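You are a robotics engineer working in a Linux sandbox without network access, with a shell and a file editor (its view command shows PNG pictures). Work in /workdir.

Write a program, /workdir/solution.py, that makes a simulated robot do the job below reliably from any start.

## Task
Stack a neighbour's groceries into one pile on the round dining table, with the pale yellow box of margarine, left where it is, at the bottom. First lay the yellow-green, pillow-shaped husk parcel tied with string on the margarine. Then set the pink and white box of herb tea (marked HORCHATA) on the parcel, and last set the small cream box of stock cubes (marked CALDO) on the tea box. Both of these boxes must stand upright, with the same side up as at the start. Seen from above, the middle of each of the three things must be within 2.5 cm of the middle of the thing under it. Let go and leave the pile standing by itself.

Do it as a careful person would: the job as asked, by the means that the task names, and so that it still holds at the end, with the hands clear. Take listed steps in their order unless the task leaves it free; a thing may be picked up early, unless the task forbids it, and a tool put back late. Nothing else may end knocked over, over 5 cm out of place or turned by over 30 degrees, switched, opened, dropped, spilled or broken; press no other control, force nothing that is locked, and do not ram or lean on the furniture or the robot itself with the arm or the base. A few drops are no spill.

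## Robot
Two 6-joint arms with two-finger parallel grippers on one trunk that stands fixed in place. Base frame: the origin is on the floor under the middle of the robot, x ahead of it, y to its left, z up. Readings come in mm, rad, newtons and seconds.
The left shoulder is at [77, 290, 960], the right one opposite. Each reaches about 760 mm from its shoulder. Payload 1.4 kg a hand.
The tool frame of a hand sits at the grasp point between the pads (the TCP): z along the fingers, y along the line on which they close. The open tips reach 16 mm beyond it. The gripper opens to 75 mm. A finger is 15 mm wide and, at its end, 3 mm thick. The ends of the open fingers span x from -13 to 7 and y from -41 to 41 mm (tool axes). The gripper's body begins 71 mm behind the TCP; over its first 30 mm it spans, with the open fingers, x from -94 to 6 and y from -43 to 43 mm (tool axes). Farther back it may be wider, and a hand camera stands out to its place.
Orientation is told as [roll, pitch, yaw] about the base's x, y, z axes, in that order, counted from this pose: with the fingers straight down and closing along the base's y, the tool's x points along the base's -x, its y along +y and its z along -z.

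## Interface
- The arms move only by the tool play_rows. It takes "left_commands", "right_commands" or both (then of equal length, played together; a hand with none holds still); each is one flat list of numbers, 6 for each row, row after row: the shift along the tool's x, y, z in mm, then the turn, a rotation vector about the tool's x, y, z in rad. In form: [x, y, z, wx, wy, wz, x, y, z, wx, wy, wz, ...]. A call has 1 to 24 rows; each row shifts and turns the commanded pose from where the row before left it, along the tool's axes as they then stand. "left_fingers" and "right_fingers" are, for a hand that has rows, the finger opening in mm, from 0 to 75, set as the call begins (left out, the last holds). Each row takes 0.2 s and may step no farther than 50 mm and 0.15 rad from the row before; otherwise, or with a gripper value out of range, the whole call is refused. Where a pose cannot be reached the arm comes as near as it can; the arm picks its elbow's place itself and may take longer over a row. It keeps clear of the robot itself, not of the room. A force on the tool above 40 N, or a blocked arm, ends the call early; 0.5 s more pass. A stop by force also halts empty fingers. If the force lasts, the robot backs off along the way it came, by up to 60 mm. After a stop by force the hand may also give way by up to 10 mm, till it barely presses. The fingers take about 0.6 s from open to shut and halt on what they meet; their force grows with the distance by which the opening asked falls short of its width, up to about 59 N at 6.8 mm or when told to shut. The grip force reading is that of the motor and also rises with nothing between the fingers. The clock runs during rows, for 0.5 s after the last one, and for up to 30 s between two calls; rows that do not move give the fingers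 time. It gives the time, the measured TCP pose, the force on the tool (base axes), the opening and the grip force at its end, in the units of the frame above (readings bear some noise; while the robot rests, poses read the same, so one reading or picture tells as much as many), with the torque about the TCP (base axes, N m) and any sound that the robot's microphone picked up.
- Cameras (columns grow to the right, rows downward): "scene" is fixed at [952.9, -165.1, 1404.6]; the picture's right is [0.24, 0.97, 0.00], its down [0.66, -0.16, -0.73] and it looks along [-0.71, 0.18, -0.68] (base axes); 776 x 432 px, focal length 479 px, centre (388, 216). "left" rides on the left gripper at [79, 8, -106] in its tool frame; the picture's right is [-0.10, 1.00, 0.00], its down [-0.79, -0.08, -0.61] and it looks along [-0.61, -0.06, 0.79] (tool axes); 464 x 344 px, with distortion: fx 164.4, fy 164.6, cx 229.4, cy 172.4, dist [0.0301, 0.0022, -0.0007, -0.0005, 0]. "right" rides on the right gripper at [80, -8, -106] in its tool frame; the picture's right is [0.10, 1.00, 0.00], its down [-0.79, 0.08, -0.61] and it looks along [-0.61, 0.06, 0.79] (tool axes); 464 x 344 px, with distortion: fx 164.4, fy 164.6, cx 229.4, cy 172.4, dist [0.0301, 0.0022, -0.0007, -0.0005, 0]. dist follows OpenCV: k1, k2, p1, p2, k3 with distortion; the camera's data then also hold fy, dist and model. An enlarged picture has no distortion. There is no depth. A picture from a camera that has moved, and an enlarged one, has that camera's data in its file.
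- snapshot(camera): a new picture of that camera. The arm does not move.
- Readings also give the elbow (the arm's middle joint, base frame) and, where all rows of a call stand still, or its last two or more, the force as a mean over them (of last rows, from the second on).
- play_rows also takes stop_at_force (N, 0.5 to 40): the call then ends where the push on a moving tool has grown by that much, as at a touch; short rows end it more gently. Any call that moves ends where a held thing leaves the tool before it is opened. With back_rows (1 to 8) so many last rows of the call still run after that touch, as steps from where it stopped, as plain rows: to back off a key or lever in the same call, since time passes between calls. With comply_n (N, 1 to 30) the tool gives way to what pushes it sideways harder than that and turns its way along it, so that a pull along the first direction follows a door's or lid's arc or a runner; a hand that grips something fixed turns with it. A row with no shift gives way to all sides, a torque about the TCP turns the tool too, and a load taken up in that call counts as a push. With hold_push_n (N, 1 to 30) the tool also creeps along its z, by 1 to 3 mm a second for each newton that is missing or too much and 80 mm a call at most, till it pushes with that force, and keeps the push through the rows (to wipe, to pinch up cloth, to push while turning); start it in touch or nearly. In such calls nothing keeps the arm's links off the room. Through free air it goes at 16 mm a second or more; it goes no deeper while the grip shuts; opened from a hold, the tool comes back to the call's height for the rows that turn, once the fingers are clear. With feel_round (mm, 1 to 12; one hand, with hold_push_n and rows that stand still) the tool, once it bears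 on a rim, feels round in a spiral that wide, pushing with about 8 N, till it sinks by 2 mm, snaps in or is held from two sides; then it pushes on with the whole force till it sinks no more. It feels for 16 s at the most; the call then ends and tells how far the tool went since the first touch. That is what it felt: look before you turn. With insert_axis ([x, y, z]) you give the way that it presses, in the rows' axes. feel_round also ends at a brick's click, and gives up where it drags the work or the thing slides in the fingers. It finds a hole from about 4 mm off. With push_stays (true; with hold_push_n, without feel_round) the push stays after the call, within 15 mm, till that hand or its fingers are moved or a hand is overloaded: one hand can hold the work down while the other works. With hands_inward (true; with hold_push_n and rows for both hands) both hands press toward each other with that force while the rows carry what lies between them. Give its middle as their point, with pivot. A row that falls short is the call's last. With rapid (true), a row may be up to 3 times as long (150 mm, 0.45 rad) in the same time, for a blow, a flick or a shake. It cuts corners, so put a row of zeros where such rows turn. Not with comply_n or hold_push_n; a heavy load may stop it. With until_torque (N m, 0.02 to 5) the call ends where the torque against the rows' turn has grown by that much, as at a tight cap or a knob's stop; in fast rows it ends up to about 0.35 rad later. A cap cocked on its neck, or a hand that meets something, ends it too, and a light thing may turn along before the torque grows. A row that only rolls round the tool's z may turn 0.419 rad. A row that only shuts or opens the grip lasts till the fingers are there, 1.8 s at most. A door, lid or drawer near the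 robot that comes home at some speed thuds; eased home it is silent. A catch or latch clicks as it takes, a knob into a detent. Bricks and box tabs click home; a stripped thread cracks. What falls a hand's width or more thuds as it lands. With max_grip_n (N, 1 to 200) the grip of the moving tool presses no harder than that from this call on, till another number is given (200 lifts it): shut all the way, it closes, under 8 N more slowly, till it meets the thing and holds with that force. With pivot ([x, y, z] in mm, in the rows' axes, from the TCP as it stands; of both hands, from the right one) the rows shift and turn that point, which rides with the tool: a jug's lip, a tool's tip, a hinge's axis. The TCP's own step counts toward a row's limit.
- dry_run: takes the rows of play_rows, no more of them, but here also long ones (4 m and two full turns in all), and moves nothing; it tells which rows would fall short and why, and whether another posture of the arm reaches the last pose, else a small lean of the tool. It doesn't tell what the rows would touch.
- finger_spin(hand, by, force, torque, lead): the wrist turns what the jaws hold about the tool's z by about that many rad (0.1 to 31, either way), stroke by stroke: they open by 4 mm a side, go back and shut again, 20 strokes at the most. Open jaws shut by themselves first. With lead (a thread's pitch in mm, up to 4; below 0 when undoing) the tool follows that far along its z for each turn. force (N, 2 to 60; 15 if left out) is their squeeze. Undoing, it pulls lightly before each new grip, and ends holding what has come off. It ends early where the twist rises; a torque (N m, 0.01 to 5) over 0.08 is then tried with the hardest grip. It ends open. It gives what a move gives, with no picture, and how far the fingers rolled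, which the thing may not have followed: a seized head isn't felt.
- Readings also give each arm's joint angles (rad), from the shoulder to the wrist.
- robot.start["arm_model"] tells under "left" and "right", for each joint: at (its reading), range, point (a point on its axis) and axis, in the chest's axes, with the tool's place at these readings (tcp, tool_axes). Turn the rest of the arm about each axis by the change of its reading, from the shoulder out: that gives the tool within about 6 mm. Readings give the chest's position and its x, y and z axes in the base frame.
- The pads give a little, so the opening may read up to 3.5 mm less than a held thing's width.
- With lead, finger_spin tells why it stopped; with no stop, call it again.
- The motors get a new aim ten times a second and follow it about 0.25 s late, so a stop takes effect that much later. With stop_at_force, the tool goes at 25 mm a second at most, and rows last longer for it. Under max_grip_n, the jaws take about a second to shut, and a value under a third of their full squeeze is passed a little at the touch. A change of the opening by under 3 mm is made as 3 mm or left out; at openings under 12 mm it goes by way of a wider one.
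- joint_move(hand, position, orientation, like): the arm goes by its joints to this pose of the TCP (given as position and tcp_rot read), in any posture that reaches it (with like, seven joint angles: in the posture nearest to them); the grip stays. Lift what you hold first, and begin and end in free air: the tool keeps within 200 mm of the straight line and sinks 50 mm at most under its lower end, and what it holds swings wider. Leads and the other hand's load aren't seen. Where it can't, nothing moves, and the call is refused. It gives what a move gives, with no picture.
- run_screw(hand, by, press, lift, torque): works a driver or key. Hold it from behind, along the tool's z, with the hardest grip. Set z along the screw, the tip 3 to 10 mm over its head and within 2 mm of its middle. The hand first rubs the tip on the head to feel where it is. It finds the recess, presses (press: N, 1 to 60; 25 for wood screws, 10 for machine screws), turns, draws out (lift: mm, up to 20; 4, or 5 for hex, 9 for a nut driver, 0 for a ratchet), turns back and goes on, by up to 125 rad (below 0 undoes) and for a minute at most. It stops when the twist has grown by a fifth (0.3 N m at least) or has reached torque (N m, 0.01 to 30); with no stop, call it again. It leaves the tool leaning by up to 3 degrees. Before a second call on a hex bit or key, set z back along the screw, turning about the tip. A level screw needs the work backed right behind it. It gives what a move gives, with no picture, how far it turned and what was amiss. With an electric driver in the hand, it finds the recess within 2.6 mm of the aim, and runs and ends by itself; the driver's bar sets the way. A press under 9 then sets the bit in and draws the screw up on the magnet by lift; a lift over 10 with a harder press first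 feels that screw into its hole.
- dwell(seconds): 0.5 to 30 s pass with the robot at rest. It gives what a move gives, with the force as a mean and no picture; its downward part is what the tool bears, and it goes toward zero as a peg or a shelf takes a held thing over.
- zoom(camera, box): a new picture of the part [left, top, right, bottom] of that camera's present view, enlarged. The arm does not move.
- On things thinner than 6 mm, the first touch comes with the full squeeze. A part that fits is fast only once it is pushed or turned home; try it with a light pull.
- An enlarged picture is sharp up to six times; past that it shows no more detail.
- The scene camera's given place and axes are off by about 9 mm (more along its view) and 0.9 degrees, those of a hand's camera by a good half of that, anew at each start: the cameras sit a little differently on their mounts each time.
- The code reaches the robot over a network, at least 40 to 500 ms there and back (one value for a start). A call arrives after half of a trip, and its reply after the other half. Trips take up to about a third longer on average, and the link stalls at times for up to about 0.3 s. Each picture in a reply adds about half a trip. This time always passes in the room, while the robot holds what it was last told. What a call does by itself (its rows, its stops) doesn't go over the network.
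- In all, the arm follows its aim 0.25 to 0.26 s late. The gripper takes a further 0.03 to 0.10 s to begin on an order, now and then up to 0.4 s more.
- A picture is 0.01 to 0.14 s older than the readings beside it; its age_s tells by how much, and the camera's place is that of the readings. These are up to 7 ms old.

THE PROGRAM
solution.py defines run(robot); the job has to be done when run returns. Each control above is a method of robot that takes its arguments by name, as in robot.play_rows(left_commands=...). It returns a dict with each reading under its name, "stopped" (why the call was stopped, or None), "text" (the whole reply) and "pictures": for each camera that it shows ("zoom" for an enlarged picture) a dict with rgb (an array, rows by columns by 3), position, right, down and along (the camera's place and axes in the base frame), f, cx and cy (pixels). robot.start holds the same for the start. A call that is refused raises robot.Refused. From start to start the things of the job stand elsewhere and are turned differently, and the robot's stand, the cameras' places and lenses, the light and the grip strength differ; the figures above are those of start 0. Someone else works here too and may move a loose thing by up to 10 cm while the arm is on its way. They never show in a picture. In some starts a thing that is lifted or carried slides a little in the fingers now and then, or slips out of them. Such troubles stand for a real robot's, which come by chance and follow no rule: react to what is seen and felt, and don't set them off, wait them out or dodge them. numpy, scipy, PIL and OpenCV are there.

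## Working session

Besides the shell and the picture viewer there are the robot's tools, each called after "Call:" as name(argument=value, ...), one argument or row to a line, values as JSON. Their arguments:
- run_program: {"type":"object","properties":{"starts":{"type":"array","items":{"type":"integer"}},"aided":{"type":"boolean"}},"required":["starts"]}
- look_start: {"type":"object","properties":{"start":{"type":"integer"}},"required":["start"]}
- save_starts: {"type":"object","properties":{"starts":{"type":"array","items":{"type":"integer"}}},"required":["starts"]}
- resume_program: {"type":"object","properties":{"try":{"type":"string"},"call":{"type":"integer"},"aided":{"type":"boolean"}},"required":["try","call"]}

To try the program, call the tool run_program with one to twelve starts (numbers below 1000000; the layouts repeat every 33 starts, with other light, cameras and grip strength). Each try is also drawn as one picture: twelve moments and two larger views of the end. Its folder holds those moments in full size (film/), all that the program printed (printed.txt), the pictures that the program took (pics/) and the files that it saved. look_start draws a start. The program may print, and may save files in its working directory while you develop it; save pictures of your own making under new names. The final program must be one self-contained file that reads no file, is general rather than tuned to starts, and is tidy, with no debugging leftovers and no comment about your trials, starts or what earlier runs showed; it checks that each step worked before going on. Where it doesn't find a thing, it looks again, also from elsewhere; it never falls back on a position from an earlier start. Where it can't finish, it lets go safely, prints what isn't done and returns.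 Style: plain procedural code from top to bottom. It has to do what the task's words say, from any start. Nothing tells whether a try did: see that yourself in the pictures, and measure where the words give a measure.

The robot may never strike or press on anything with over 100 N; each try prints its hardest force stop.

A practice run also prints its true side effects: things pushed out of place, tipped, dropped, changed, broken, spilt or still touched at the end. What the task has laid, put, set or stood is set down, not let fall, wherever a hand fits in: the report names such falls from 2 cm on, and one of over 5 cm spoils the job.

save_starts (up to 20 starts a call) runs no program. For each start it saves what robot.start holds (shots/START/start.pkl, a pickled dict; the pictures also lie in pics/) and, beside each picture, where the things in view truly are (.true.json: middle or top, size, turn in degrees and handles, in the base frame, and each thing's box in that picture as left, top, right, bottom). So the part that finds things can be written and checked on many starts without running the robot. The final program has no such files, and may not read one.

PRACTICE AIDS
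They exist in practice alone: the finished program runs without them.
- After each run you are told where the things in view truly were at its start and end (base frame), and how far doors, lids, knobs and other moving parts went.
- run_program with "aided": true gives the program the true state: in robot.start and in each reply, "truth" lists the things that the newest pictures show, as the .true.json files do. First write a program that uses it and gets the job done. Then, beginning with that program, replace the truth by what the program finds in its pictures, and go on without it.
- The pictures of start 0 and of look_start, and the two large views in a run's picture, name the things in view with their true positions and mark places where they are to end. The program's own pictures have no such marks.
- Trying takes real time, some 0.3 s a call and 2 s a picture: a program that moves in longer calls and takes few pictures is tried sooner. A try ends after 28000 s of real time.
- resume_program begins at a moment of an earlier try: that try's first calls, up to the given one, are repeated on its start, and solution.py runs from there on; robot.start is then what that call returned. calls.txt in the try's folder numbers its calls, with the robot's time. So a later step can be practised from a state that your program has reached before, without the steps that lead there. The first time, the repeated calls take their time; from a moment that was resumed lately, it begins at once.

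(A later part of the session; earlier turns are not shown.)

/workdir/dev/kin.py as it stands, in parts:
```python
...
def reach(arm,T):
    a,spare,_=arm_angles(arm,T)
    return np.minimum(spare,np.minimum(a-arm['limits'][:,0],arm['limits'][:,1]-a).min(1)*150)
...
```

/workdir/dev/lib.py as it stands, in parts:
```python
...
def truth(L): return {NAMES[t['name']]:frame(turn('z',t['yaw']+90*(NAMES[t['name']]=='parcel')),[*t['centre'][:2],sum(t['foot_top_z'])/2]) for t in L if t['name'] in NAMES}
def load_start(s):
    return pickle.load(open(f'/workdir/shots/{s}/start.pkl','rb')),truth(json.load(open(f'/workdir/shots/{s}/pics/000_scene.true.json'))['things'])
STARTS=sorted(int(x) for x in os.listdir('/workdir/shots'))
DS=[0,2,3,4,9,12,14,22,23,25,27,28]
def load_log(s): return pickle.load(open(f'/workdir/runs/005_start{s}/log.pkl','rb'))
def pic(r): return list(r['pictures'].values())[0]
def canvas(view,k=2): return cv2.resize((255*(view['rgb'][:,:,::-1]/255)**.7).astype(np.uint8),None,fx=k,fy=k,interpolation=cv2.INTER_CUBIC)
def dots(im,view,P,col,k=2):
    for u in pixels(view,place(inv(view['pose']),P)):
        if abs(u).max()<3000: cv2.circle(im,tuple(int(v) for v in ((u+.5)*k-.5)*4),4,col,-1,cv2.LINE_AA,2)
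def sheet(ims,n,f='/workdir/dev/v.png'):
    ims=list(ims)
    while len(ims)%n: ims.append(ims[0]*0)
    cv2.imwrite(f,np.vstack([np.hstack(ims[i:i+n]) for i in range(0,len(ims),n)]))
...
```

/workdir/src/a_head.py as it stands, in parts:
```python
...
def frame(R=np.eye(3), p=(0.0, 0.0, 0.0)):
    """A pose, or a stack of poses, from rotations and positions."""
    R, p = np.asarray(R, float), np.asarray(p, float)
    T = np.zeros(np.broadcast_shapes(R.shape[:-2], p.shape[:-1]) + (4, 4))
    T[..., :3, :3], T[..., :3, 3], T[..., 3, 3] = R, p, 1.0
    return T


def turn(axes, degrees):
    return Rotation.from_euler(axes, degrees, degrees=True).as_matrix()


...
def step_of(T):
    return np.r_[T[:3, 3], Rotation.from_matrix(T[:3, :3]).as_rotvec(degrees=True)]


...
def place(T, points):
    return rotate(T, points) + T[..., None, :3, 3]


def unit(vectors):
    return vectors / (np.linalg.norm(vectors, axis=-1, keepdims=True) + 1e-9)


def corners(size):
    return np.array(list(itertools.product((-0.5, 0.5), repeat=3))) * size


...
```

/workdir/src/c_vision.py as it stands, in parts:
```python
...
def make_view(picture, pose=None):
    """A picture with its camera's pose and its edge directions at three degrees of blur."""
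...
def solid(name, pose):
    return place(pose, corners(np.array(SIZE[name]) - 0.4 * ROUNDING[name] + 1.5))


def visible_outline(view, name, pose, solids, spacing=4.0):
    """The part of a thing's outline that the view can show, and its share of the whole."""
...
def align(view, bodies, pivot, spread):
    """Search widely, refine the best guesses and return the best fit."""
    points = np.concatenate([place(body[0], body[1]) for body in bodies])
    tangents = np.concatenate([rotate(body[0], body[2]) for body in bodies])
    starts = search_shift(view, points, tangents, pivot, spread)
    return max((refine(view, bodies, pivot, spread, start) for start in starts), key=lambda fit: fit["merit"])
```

View /workdir/dev/v.png

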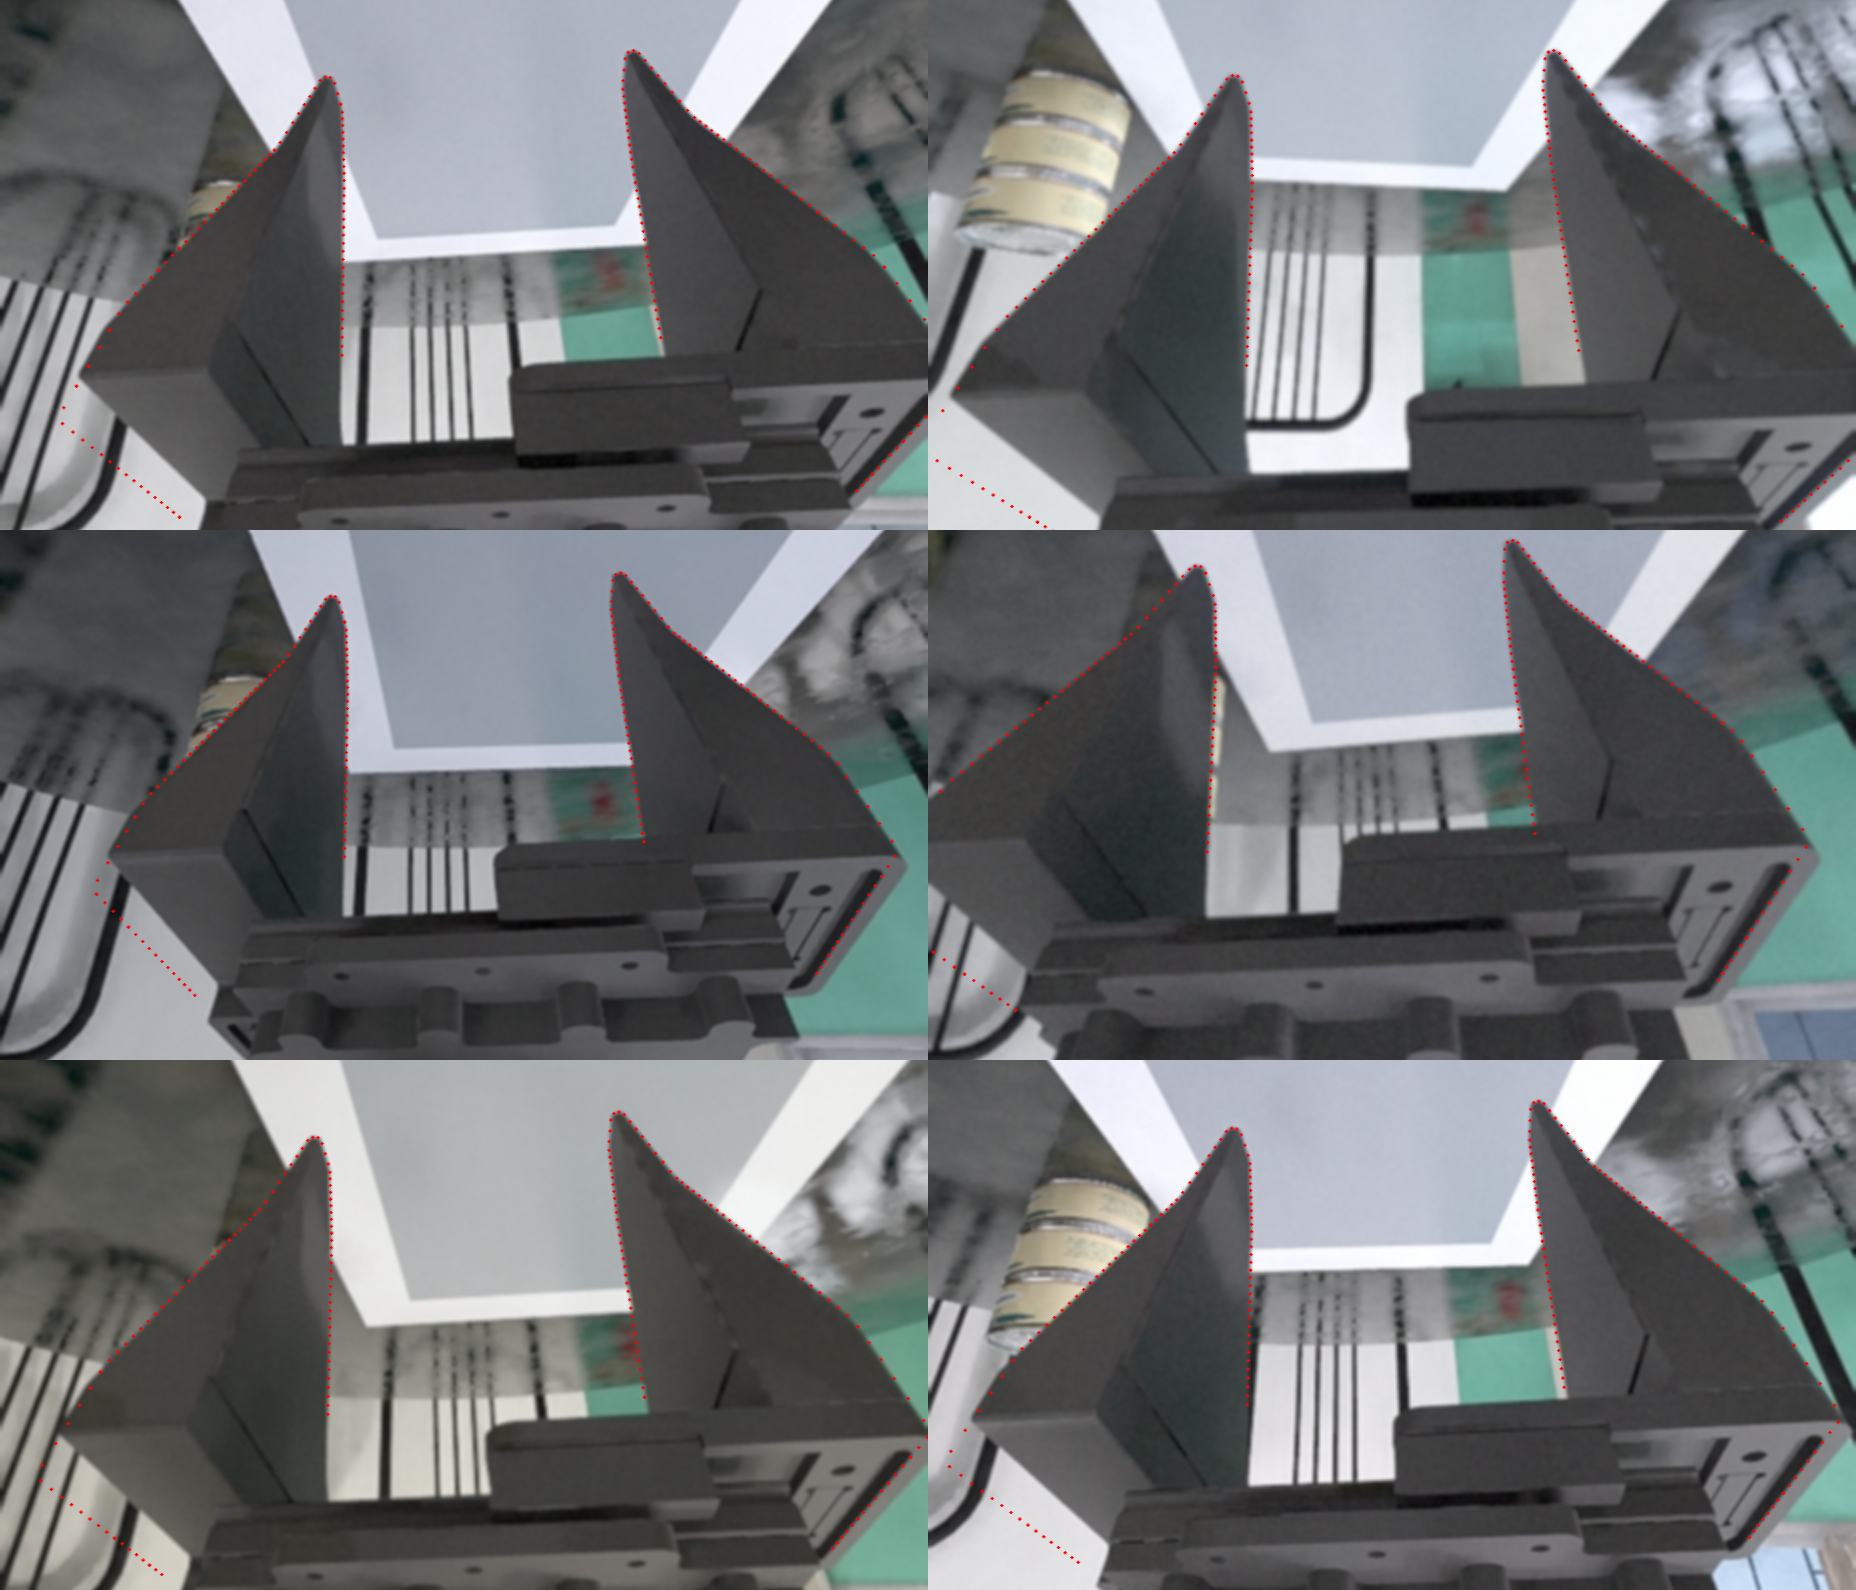

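```bash
cd /workdir; cat > dev/t_fing2.py <<'E'
from lib import *
import multiprocessing as mp
def tool_pose(r,h): return frame(turn('xyz',np.degrees(r[h+'_tcp_rot']))@FINGERS_DOWN,r[h+'_position'])
X=np.array([[-41.2, 37.5, -36.2], [-16.6, 37.5, 0.8], [-4.1, 37.5, 14.2], [6.4, 37.3, 13.5], [7.4, 39.6, 13.0], [8.2, 43.8, -15.0], [8.5, 51.2, -33.1], [9.7, 58.2, -53.5]])
def pts(X):
    P=[];T=[]
    for i,(a,b) in enumerate(zip(X[:-1],X[1:])):
        n=max(2,int(np.linalg.norm(b-a)/2));P.append(a+(np.arange(n)[:,None]+.5)/n*(b-a));T.append(np.tile(unit(b-a),(n,1)))
    P=np.concatenate(P);T=np.concatenate(T);m=[1,-1,1]
    return np.r_[P,P*m],np.r_[T,T*m]
P,T=pts(X)
def cal(vs):
    v=dict(vs[0]);v['rgb']=np.mean([x['rgb'] for x in vs],0);v['fields']=[np.mean([x['fields'][i] for x in vs],0) for i in range(3)]
    f=align(v,[(np.eye(4),P,T,np.zeros(6))],v['pose'],[4,4,5,.35,.35,.35])
    M=inv(f['common'])@v['pose']
    return np.r_[step_of(f['common'])[:3],f['support'][0]],M
def mk(r,m,h):
    v=make_view(r);v['pose']=inv(tool_pose(m,h))@v['pose'];return v
def one(s):
    L=load_log(s);o=''
    for h in HANDS:
        vs=[mk(L[0][3]['pictures'][h],L[0][3],h)]+[mk(pic(r),m,h) for t,c,m,r in L if c==h and t!='fingers75' and t[-1]!='b']
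        ref=cal(vs)[0]
        z=[cal([mk(pic(r),m,h)])[0] for t,c,m,r in L if c==h and t=='fingers75']
        one=[cal([v])[0] for v in vs]
        o+=f'{s:2d} {h[0]} all{ref[:3]} {ref[3]:.2f} '+(f'zoom{z[0][:3]-ref[:3]}' if z else '')+' two%s'%(cal(vs[:2])[0][:3]-ref[:3])+' singles '+' '.join(f'{np.linalg.norm((x-ref)[:3]):.1f}/{x[3]:.2f}' for x in one)+'\n'
    return o
def two(s):
    d,_=load_start(s);return [cal([mk(d['pictures'][h],d,h)])[0] for h in HANDS]
if __name__=='__main__':
    p=mp.Pool(2)
    for o in p.imap(one,DS): print(o,end='')
    A=np.array(p.map(two,STARTS));print(A.mean(0),A.std(0),np.sort(A[...,3].ravel())[:10]*100)
E
cd dev; export OMP_NUM_THREADS=1 OPENBLAS_NUM_THREADS=1; time python3 t_fing2.py
```

```text
 0 l all[-4.8  5.4 -1.7] 0.81 zoom[0.2 0.9 0.9] two[0. 0. 0.] singles 0.1/0.62 1.2/0.83 1.4/0.76 0.7/0.87 2.0/0.85 1.3/0.83 1.1/0.88
 0 r all[-0.9  4.   1.9] 0.77  two[ 0.  -0.  -0.1] singles 0.9/0.79 1.0/0.80 1.2/0.73
 2 l all[-1.1  2.  -8. ] 0.75 zoom[-0.2 -0.2  1.9] two[-0.1  0.2  0.4] singles 1.1/0.57 2.3/0.73 2.2/0.73 4.7/0.85 2.5/0.78 1.7/0.76 1.4/0.89
 2 r all[-3.  -3.9  4.4] 0.75  two[ 0. -0.  0.] singles 1.7/0.73 1.3/0.74 1.0/0.76
 3 l all[-6.4  4.6  7.2] 0.71 zoom[-0.3  0.2  0.8] two[ 0.1 -0.1  0.1] singles 0.7/0.55 1.2/0.69 1.6/0.73 1.2/0.67 0.7/0.64 1.3/0.83 0.4/0.84
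 3 r all[-0.8  2.2  7.9] 0.72  two[ 0.3 -0.2 -0.8] singles 1.5/0.71 0.4/0.75 4.4/0.71
 4 l all[ 8.9 -5.9 -0.3] 0.68 zoom[-0.6 -0.4  1.1] two[ 0.1 -0.   0.1] singles 0.2/0.58 1.8/0.76 2.1/0.72 1.1/0.71 1.2/0.68 0.7/0.69
 4 r all[-13.2  -0.9   8.6] 0.78  two[ 0.1  0.  -0.2] singles 0.8/0.75 0.4/0.82 1.1/0.74 1.1/0.82
 9 l all[-2.7  2.  -1.2] 0.75 zoom[0.2 0.1 0.1] two[-0.2  0.   0.4] singles 0.1/0.68 1.0/0.75 1.3/0.71 0.8/0.83 1.6/0.76 1.6/0.66 0.3/0.78
 9 r all[ 0.9  0.4 -1.4] 0.74  two[ 0.1 -0.  -0.1] singles 0.6/0.77 0.4/0.74 0.3/0.75
12 l all[-0.5 -0.4 -0.2] 0.78 zoom[ 0.2  0.3 -0.1] two[ 0.2  0.  -0.2] singles 0.3/0.66 0.9/0.72 0.9/0.72 2.2/0.85 0.6/0.82 0.9/0.84 0.7/0.86
12 r all[-6.8  2.9 -0.8] 0.69  two[ 0.4 -0.3 -0.5] singles 0.6/0.56 0.6/0.73 0.5/0.58 1.0/0.85
14 l all[ 6.  -3.8 -2.8] 0.70 zoom[ 0.5 -0.   0.8] two[-0.1  0.1  0.3] singles 0.4/0.56 1.8/0.74 1.8/0.74 2.3/0.66 1.7/0.59 0.7/0.86
14 r all[ 0.5 -3.1 -5.6] 0.83  two[ 0.1 -0.  -0.1] singles 0.8/0.82 0.6/0.78 0.8/0.85 0.9/0.88
22 l all[ 1.2 -4.6  2.1] 0.69 zoom[ 0.2 -0.4  1.1] two[-0.2  0.1  0.5] singles 0.4/0.57 1.8/0.65 2.2/0.63 2.2/0.83 3.2/0.74 2.4/0.63 0.7/0.85
22 r all[5.2 2.  2.5] 0.73  two[-0.4  0.3  1. ] singles 1.1/0.78 1.0/0.75 1.1/0.64 0.9/0.76
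23 l all[-0.5  0.1  3.8] 0.73 zoom[ 0.1 -0.7  1.6] two[-0.3  0.   0.9] singles 1.0/0.60 1.8/0.78 1.8/0.73 1.6/0.77 1.7/0.74 3.4/0.79 1.1/0.83
23 r all[ 7.8  3.7 -4.2] 0.79  two[-0.2  0.2  0.5] singles 1.1/0.75 1.2/0.81 0.9/0.69 0.7/0.89
25 l all[ 2.3 -1.7 -6.2] 0.75 zoom[0.1 0.1 1.1] two[0.  0.2 0.4] singles 0.8/0.50 1.7/0.76 2.2/0.70 1.5/0.83 1.9/0.81 0.9/0.90
25 r all[ 5.7 -1.7 -5.7] 0.78  two[0. 0. 0.] singles 0.0/0.78
27 l all[ 8.2 -1.4 -1.2] 0.73 zoom[ 0.1 -0.4  0.6] two[-0.1  0.   0.4] singles 0.7/0.78 1.9/0.67 2.0/0.67 2.7/0.79 2.7/0.76 0.3/0.72
27 r all[ 1.2 -0.8 -3.7] 0.80  two[ 0.1  0.  -0. ] singles 0.2/0.75 0.5/0.80 0.6/0.81 0.3/0.87
28 l all[ 0.9 -5.4 -3.5] 0.77 zoom[0.2 0.1 1.2] two[-0.1  0.1  0.5] singles 0.5/0.72 1.3/0.82 1.5/0.77 1.7/0.75 2.3/0.82 1.9/0.84 0.9/0.72
28 r all[-3.8  2.   4.6] 0.81  two[-0.3  0.2  0.7] singles 0.7/0.76 0.3/0.81 0.8/0.77 0.2/0.89
[[-0.2 -0.5  0.3  0.6]
 [-0.5  0.2  0.9  0.7]] [[4.9 3.4 5.3 0.1]
 [4.7 2.9 4.8 0. ]] [49.7 52.9 53.7 54.1 55.  55.8 56.  56.3 56.6 56.7]
real	1m5.364s
user	1m57.097s
sys	0m7.195s
```

```bash
cd /workdir
cat > src/b_arm.py <<'E'

# ---------------------------------------------------------------- the arm and the hand

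# The edge of an open finger as its camera sees it, from the inner base round the tip (tool axes).
FINGER_EDGE = np.array([[-41.2, 37.5, -36.2], [-16.6, 37.5, 0.8], [-4.1, 37.5, 14.2], [6.4, 37.3, 13.5],
                        [7.4, 39.6, 13.0], [8.2, 43.8, -15.0], [8.5, 51.2, -33.1], [9.7, 58.2, -53.5]])


def read_pose(reply, hand):
    return frame(turn("xyz", np.degrees(reply[hand + "_tcp_rot"])) @ FINGERS_DOWN, reply[hand + "_position"])


def arm_geometry(start, hand):
    """Link lengths and angle limits of an arm, from the robot's own model."""
    model = start["arm_model"][hand]
    point, axis = np.array(model["point"]) + start["chest position"], np.array(model["axis"])
    tool = frame(np.array(model["tool_axes"]).T, np.add(model["tcp"], start["chest position"]))
    wrist = point[6] + axis[6] * ((point[5] - point[6]) @ axis[6])
    arm = {"base": np.r_[point[0, :2], point[1, 2]], "offset": np.linalg.norm((point[1] - point[0])[:2]),
           "upper": np.linalg.norm(point[3] - point[1]), "fore": np.linalg.norm(point[4] - point[3]),
           "neck": np.linalg.norm(wrist - point[4]), "wrist": place(inv(tool), wrist[None])}
    angles = posture(arm, tool)[0]
    side = np.array([-np.sin(angles[0]), np.cos(angles[0]), 0])
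    joints = [0, 1, 3, 4, 5, 6]
    sense = np.sign((axis[joints] * [UP, side, side, side, np.cross(tool[:3, 2], side), tool[:3, 2]]).sum(1))
    travel = np.array(model["range"])[joints] - np.array(model["at"])[joints, None]
    arm["limits"] = np.sort(angles[:, None] + sense[:, None] * travel, axis=1)
    return arm


def posture(arm, tool):
    """Joint angles (rad), the reach to spare, and shoulder, elbow, neck and wrist for tool poses."""
    wrist = place(tool, arm["wrist"])[..., 0, :]
    offset, fingers = wrist - arm["base"], tool[..., :3, 2]
    swing = np.arctan2(offset[..., 1], offset[..., 0])
    out = np.stack([np.cos(swing), np.sin(swing), 0 * swing], -1)

    def direction(from_vertical):
        return out * np.sin(from_vertical)[..., None] + UP * np.cos(from_vertical)[..., None]

    lean = np.arcsin(np.clip((fingers * np.cross(UP, out)).sum(-1), -1, 1))
    pitch = np.arctan2((fingers * out).sum(-1), fingers[..., 2]) % (2 * np.pi)
    shoulder, neck = arm["base"] + arm["offset"] * out, wrist - arm["neck"] * direction(pitch)
    span, upper, fore = np.linalg.norm(neck - shoulder, axis=-1), arm["upper"], arm["fore"]
    bend = np.arccos(np.clip((span ** 2 - upper ** 2 - fore ** 2) / (2 * upper * fore), -1, 1))
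    rise = (np.arctan2(((neck - shoulder) * out).sum(-1), (neck - shoulder)[..., 2])
            - np.arctan2(fore * np.sin(bend), upper + fore * np.cos(bend)))
    hinge = direction(pitch + np.pi / 2)
    roll = np.arctan2(-(tool[..., :3, 1] * hinge).sum(-1), (tool[..., :3, 0] * hinge).sum(-1))
    return (np.stack([swing, rise, bend, pitch - rise - bend, lean, roll], -1), upper + fore - span,
            np.stack([shoulder, shoulder + upper * direction(rise), neck, wrist], -2))


def reach_margin(arm, tool):
    """How far tool poses are from the arm's limits, in mm; negative when out of reach."""
    angles, spare, _ = posture(arm, tool)
    room = np.minimum(angles - arm["limits"][:, 0], arm["limits"][:, 1] - angles).min(-1)
    return np.minimum(spare, 150 * room)


def hand_solids(tool, opening):
    """The two fingers and the gripper's body as convex solids."""
    finger = np.array([[-7, -1, 16], [9, -1, 16], [-7, 5, 16], [9, 5, 16], [-22, -1, 0],
                       [-70, -1, -65], [11, -1, -65], [-70, 26, -65], [11, 26, -65]]) + [0, opening / 2, 0]
    body = corners((108, 2 * max(46, opening / 2 + 26), 150)) + [-42, 0, -135]
    return [place(tool, part) for part in (finger, finger * [1, -1, 1], body)]


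def arm_solids(arm, tool, opening):
    joints = posture(arm, tool)[2]
    ball = unit(np.array([v for v in itertools.product((-1, 0, 1), repeat=3) if any(v)]))
    links = [np.r_[a + radius * ball, b + radius * ball] for a, b, radius in zip(joints, joints[1:], (45, 48, 62))]
    return links + hand_solids(tool, opening) + [place(tool, corners((120, 36, 44)) + [48, 0, -120])]

E
cat > dev/t_hand.py <<'E'
from lib import *
import multiprocessing as mp
from t_fing2 import cal,mk
def one(s):
    L=load_log(s);o=[];ims=[];d=L[0][3]
    M={h:cal([mk(d['pictures'][h],d,h)])[1] for h in HANDS};W=truth(d['truth'])
    for t,h,m,r in L:
        if h not in HANDS or t[:7]=='fingers': continue
        W.update(truth(r['truth']))
        read=read_pose(m,h);v=make_view(pic(r),read@M[h]);t0=time.time()
        def bodies(tool):
            B=[];N=[];v['pose']=tool@M[h]
            for k in W:
                P,T,sh=visible_outline(v,k,W[k],hand_solids(tool,75)+[solid(j,W[j]) for j in W if j!=k])
                if sh>.2: B.append((W[k],P,T,[.5,.5,0,0,0,.3]));N.append(k)
            return B,N
        B,N=bodies(read)
        if not B: continue
        f=align(v,B,frame(p=read[:3,3]),[8,8,8,3,3,3]);tool=inv(f['common'])@read
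        B,N=bodies(tool)
        if not B: continue
        f=align(v,B,frame(p=tool[:3,3]),[4,4,4,1.5,1.5,1.5]);tool=inv(f['common'])@tool;v['pose']=tool@M[h]
        e=np.r_[(tool-read)[:3,3],step_of(tool@inv(read))[3:]]
        arm=arm_geometry(d,h);dq=np.degrees(posture(arm,tool)[0]-posture(arm,read)[0])
        o.append((s,h,t,e,dq,dict(zip(N,f['support'])),read,tool,time.time()-t0))
        im=canvas(v,1)
        for b,p in zip(B,f['poses']): dots(im,v,place(p,b[1])[::2],(0,0,255),1)
        cv2.putText(im,f'{s}{h[0]} {t}',(5,335),0,.6,(0,255,0),1)
        if t[-1]!='b': ims.append(im)
    return o,ims
if __name__=='__main__':
    R=mp.Pool(2).map(one,DS);pickle.dump(R,open('hand.pkl','wb'))
    for o,_ in R[:5]:
        for s,h,t,e,dq,sup,_,_,dt in o: print(s,h[0],t.ljust(12),e,dq,' '.join(f'{k[0]}{x:.2f}' for k,x in sup.items()))
    print(np.mean([x[-1] for o,_ in R for x in o]))
    sheet(R[0][1]+R[1][1][:5],4)
E
cd dev; export OMP_NUM_THREADS=1 OPENBLAS_NUM_THREADS=1; time python3 t_hand.py
```

```text
0 r parcel150    [ 1.4 -5.8 -7.9 -3.1  3.2  2.9] [ -0.1   6.4 -10.8   9.2  -1.   -3.8] p0.87 m0.83 t0.82 c0.61
0 r parcel95     [ 1.2 -5.5 -8.6 -2.9  3.5  3.1] [-0.1  5.6 -9.4  9.  -0.7 -4. ] p0.87 m0.84 t0.79 c0.65
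0 r parcel95b    [ 1.5 -6.3 -8.4 -3.1  3.5  3.1] [-0.2  5.5 -9.5  9.  -0.9 -4. ] p0.87 m0.84 t0.81 c0.71
0 l tea150       [-0.   0.9 -1.2  1.5 -0.4 -2.6] [-0.4  0.4 -0.4  0.7  0.5  2.7] p0.82 m0.90 t0.96 c0.83
0 l tea95        [ 0.4  1.3 -1.1  1.6 -0.5 -2.6] [-0.4  0.4 -0.4  0.7  0.6  2.7] p0.76 m0.88 t0.95 c0.84
0 l tea95b       [ 0.4  1.1 -1.5  1.6 -0.4 -2.7] [-0.3  0.5 -0.5  0.7  0.5  2.8] p0.75 m0.87 t0.95 c0.84
0 l cubes150     [ 1.1  2.  -1.9  2.2 -0.7 -2.1] [-0.2  0.8 -1.3  1.3  0.8  2.9] p0.87 m0.92 c0.95
0 l cubes95      [ 0.8  3.  -3.   2.2 -0.4 -2. ] [-0.1  0.9 -1.3  1.6  0.7  2.8] p0.94 m0.87 c0.95
0 l cubes95b     [ 1.   2.8 -2.6  2.1 -0.4 -2.1] [-0.1  0.9 -1.4  1.6  0.7  2.9] p0.93 m0.88 c0.94
0 l margarine150 [-0.7  0.4 -4.1  2.3 -0.4 -2.6] [-0.4  1.2 -1.7  1.8  0.6  3. ] p0.88 m0.97 c0.91
2 r parcel150    [-0.7  0.1  4.  -0.3 -1.6 -1.6] [ 0.3 -3.   4.7 -3.7 -1.1  1.6] p0.88 m0.88 t0.72 c0.57
2 r parcel95     [-1.   0.1  3.5 -0.  -1.7 -1.4] [ 0.2 -2.5  4.1 -3.7 -0.8  1.4] p0.86 m0.84 t0.78 c0.54
2 r parcel95b    [-1.1 -0.4  3.  -0.1 -1.5 -1.5] [ 0.1 -2.4  3.9 -3.4 -0.9  1.5] p0.86 m0.83 t0.76 c0.54
2 l tea150       [-4.2 -8.8  4.3 -3.6 -2.5  3.7] [-1.  -3.7  3.9 -4.8  0.  -5.2] p0.86 m0.85 t0.97 c0.83
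2 l tea95        [-5.7 -7.   6.4 -3.6 -2.5  3.6] [-0.9 -4.1  4.2 -4.6  0.1 -5. ] p0.83 m0.85 t0.93 c0.79
2 l tea95b       [-5.4 -6.8  6.1 -3.5 -2.4  3.6] [-0.8 -4.   4.1 -4.5  0.1 -5. ] p0.81 m0.83 t0.92 c0.76
2 l cubes150     [  0.3 -11.2  17.7  -5.1  -3.6   3.2] [-0.6 -6.4  9.6 -9.5 -0.2 -4.6] p0.74 m0.89 c0.95
2 l cubes95      [-6.7 -6.3  5.5 -3.8 -1.6  3.3] [-0.5 -4.7  8.4 -7.6 -0.1 -4.6] p0.83 m0.88 c0.92
2 l cubes95b     [-7.  -6.5  6.1 -3.8 -1.7  3.3] [-0.6 -4.9  8.7 -7.8 -0.1 -4.7] p0.81 m0.86 c0.94
2 l margarine150 [-9.9 -5.1 10.5 -4.3  0.1  1.8] [-0.5 -4.9  9.  -7.4 -0.2 -4.4] p0.89 m0.97
3 r parcel150    [-1.5  0.7  6.   1.3 -0.9 -3.1] [ 0.1 -2.4  3.4 -2.9 -0.7  3.3] p0.87 m0.89 t0.64 c0.81
3 r parcel95     [-3.  -0.5  1.4  1.6 -0.1 -2.6] [-0.2 -1.8  3.2 -2.7  0.1  2.9] p0.83 m0.85 c0.77
3 r parcel95b    [-1.6  0.2  4.4  1.5 -0.5 -2.7] [-0.1 -1.9  2.9 -2.6 -0.1  3. ] p0.85 m0.84 c0.77
3 l tea150       [-1.   0.3  1.3  0.8  0.1 -0.7] [-0.4  0.1 -0.5  0.8  0.6  0.5] p0.82 m0.77 t0.96 c0.85
3 l tea95        [-1.   0.8  1.   0.6  0.1 -0.7] [-0.2 -0.  -0.3  0.8  0.4  0.7] p0.81 m0.76 t0.96 c0.85
3 l tea95b       [-0.6  0.9  0.7  0.8  0.2 -0.5] [-0.2  0.1 -0.4  0.8  0.5  0.5] p0.77 m0.77 t0.96 c0.82
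3 l cubes150     [-1.1  1.4  0.5  1.1  0.  -0.4] [-0.3  0.  -0.3  0.8  0.9  0.5] p0.69 m0.84 c0.93
3 l cubes95      [-0.8  0.7  0.7  0.8  0.3 -0.8] [-0.2  0.3 -0.7  1.2  0.4  0.8] p0.85 m0.82 c0.94
3 l cubes95b     [-0.6  1.3  0.1  0.8  0.5 -0.6] [-0.1  0.4 -0.9  1.4  0.4  0.8] p0.74 m0.82 t0.95 c0.93
3 l margarine150 [-1.5  0.5 -2.2  1.4  0.3 -0.8] [-0.3  0.7 -1.1  1.4  0.7  0.9] p0.86 m0.97
4 r parcel150    [ -0.1  -7.1 -12.8  -2.1   4.2  -1.2] [-0.4  5.4 -9.3  8.5 -0.9  0.3] p0.86 m0.83 c0.67
4 r parcel95     [  0.6  -7.4 -13.2  -2.1   4.3  -1.1] [-0.5  4.8 -8.5  8.5 -0.8  0.2] p0.82 m0.78
4 r parcel95b    [ -0.1  -6.8 -13.1  -2.2   4.3  -1. ] [-0.4  4.5 -7.9  8.1 -0.9  0.1] p0.80 m0.78
4 r margarine150 [  1.1 -12.  -10.5  -3.3   3.3  -0.6] [-0.9  5.  -8.1  7.8 -0.5 -0.6] p0.93 m0.93 t0.80 c0.77
4 l tea150       [ 3.2 -0.1  0.6  3.1 -2.5 -1.9] [-2.2 -0.4  0.3 -1.   3.6  1.2] p0.85 m0.87 t0.97 c0.86
4 l tea95        [ 2.4  0.8  1.5  3.1 -2.7 -1.9] [-2.2 -0.8  0.5 -0.8  3.7  1.4] p0.91 m0.87 t0.97 c0.85
4 l tea95b       [ 2.7  1.2  1.9  3.1 -2.6 -1.9] [-2.  -0.8  0.4 -0.6  3.6  1.4] p0.92 m0.89 t0.97 c0.82
4 l cubes150     [ 2.5 -2.5  1.7  3.2 -2.3 -2.3] [-1.9 -0.3  0.1 -0.7  3.3  1.9] p0.90 m0.88 t0.95 c0.93
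4 l cubes95      [ 1.7 -2.   2.3  3.3 -2.1 -2.3] [-1.8 -0.4  0.1 -0.4  3.2  2. ] p0.82 m0.86 t0.92 c0.94
4 l cubes95b     [ 1.2 -2.   1.8  3.1 -2.1 -2.4] [-1.8 -0.5  0.2 -0.4  3.1  2. ] p0.78 m0.85 t0.91 c0.94
9 r parcel150    [-0.8  5.9  6.8 -1.2 -2.9 -1.5] [ 1.8 -1.9  1.7 -2.2 -3.4  2.1] p0.85 m0.85 t0.80 c0.74
9 r parcel95     [-0.7  5.2  6.1 -0.8 -2.9 -1.4] [ 1.6 -2.1  2.3 -2.9 -3.   1.9] p0.85 m0.78 t0.75 c0.71
9 r parcel95b    [-0.6  5.2  5.4 -0.9 -3.  -1.4] [ 1.7 -2.   2.4 -3.  -3.1  1.9] p0.86 m0.79 t0.74 c0.73
9 l tea150       [ 1.5  0.2 -2.7  1.5  0.2 -3.2] [-0.5  1.2 -0.7  0.7  0.4  3.1] p0.90 m0.82 t0.95 c0.80
9 l tea95        [ 1.7  1.4 -2.1  1.4  0.3 -3.2] [-0.1  1.3 -1.   1.  -0.   3.4] p0.88 m0.81 t0.95 c0.71
9 l tea95b       [ 1.6  0.8 -2.3  1.3  0.2 -3.2] [-0.2  1.2 -0.9  0.8  0.   3.3] p0.84 m0.79 t0.95 c0.76
9 l cubes150     [ 3.5  3.6 -2.6  2.   0.2 -3.3] [ 0.2  1.6 -1.9  1.9  0.1  3.9] p0.91 m0.87 c0.91
9 l cubes95      [ 3.2  4.2 -2.2  1.9  0.3 -3.2] [ 0.3  1.4 -1.8  2.  -0.   3.9] p0.86 m0.87 c0.93
9 l cubes95b     [ 2.8  3.8 -3.   2.   0.4 -3.3] [ 0.2  1.5 -1.9  2.1  0.1  3.9] p0.92 m0.86 c0.91
9 l margarine150 [ 4.4  2.6 -3.7  1.6 -0.7 -3. ] [ 0.2  2.3 -3.6  2.7  0.2  3.8] p0.79 m0.96
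1.0929955879847209
real	1m15.831s
user	2m16.598s
sys	0m8.201s
```

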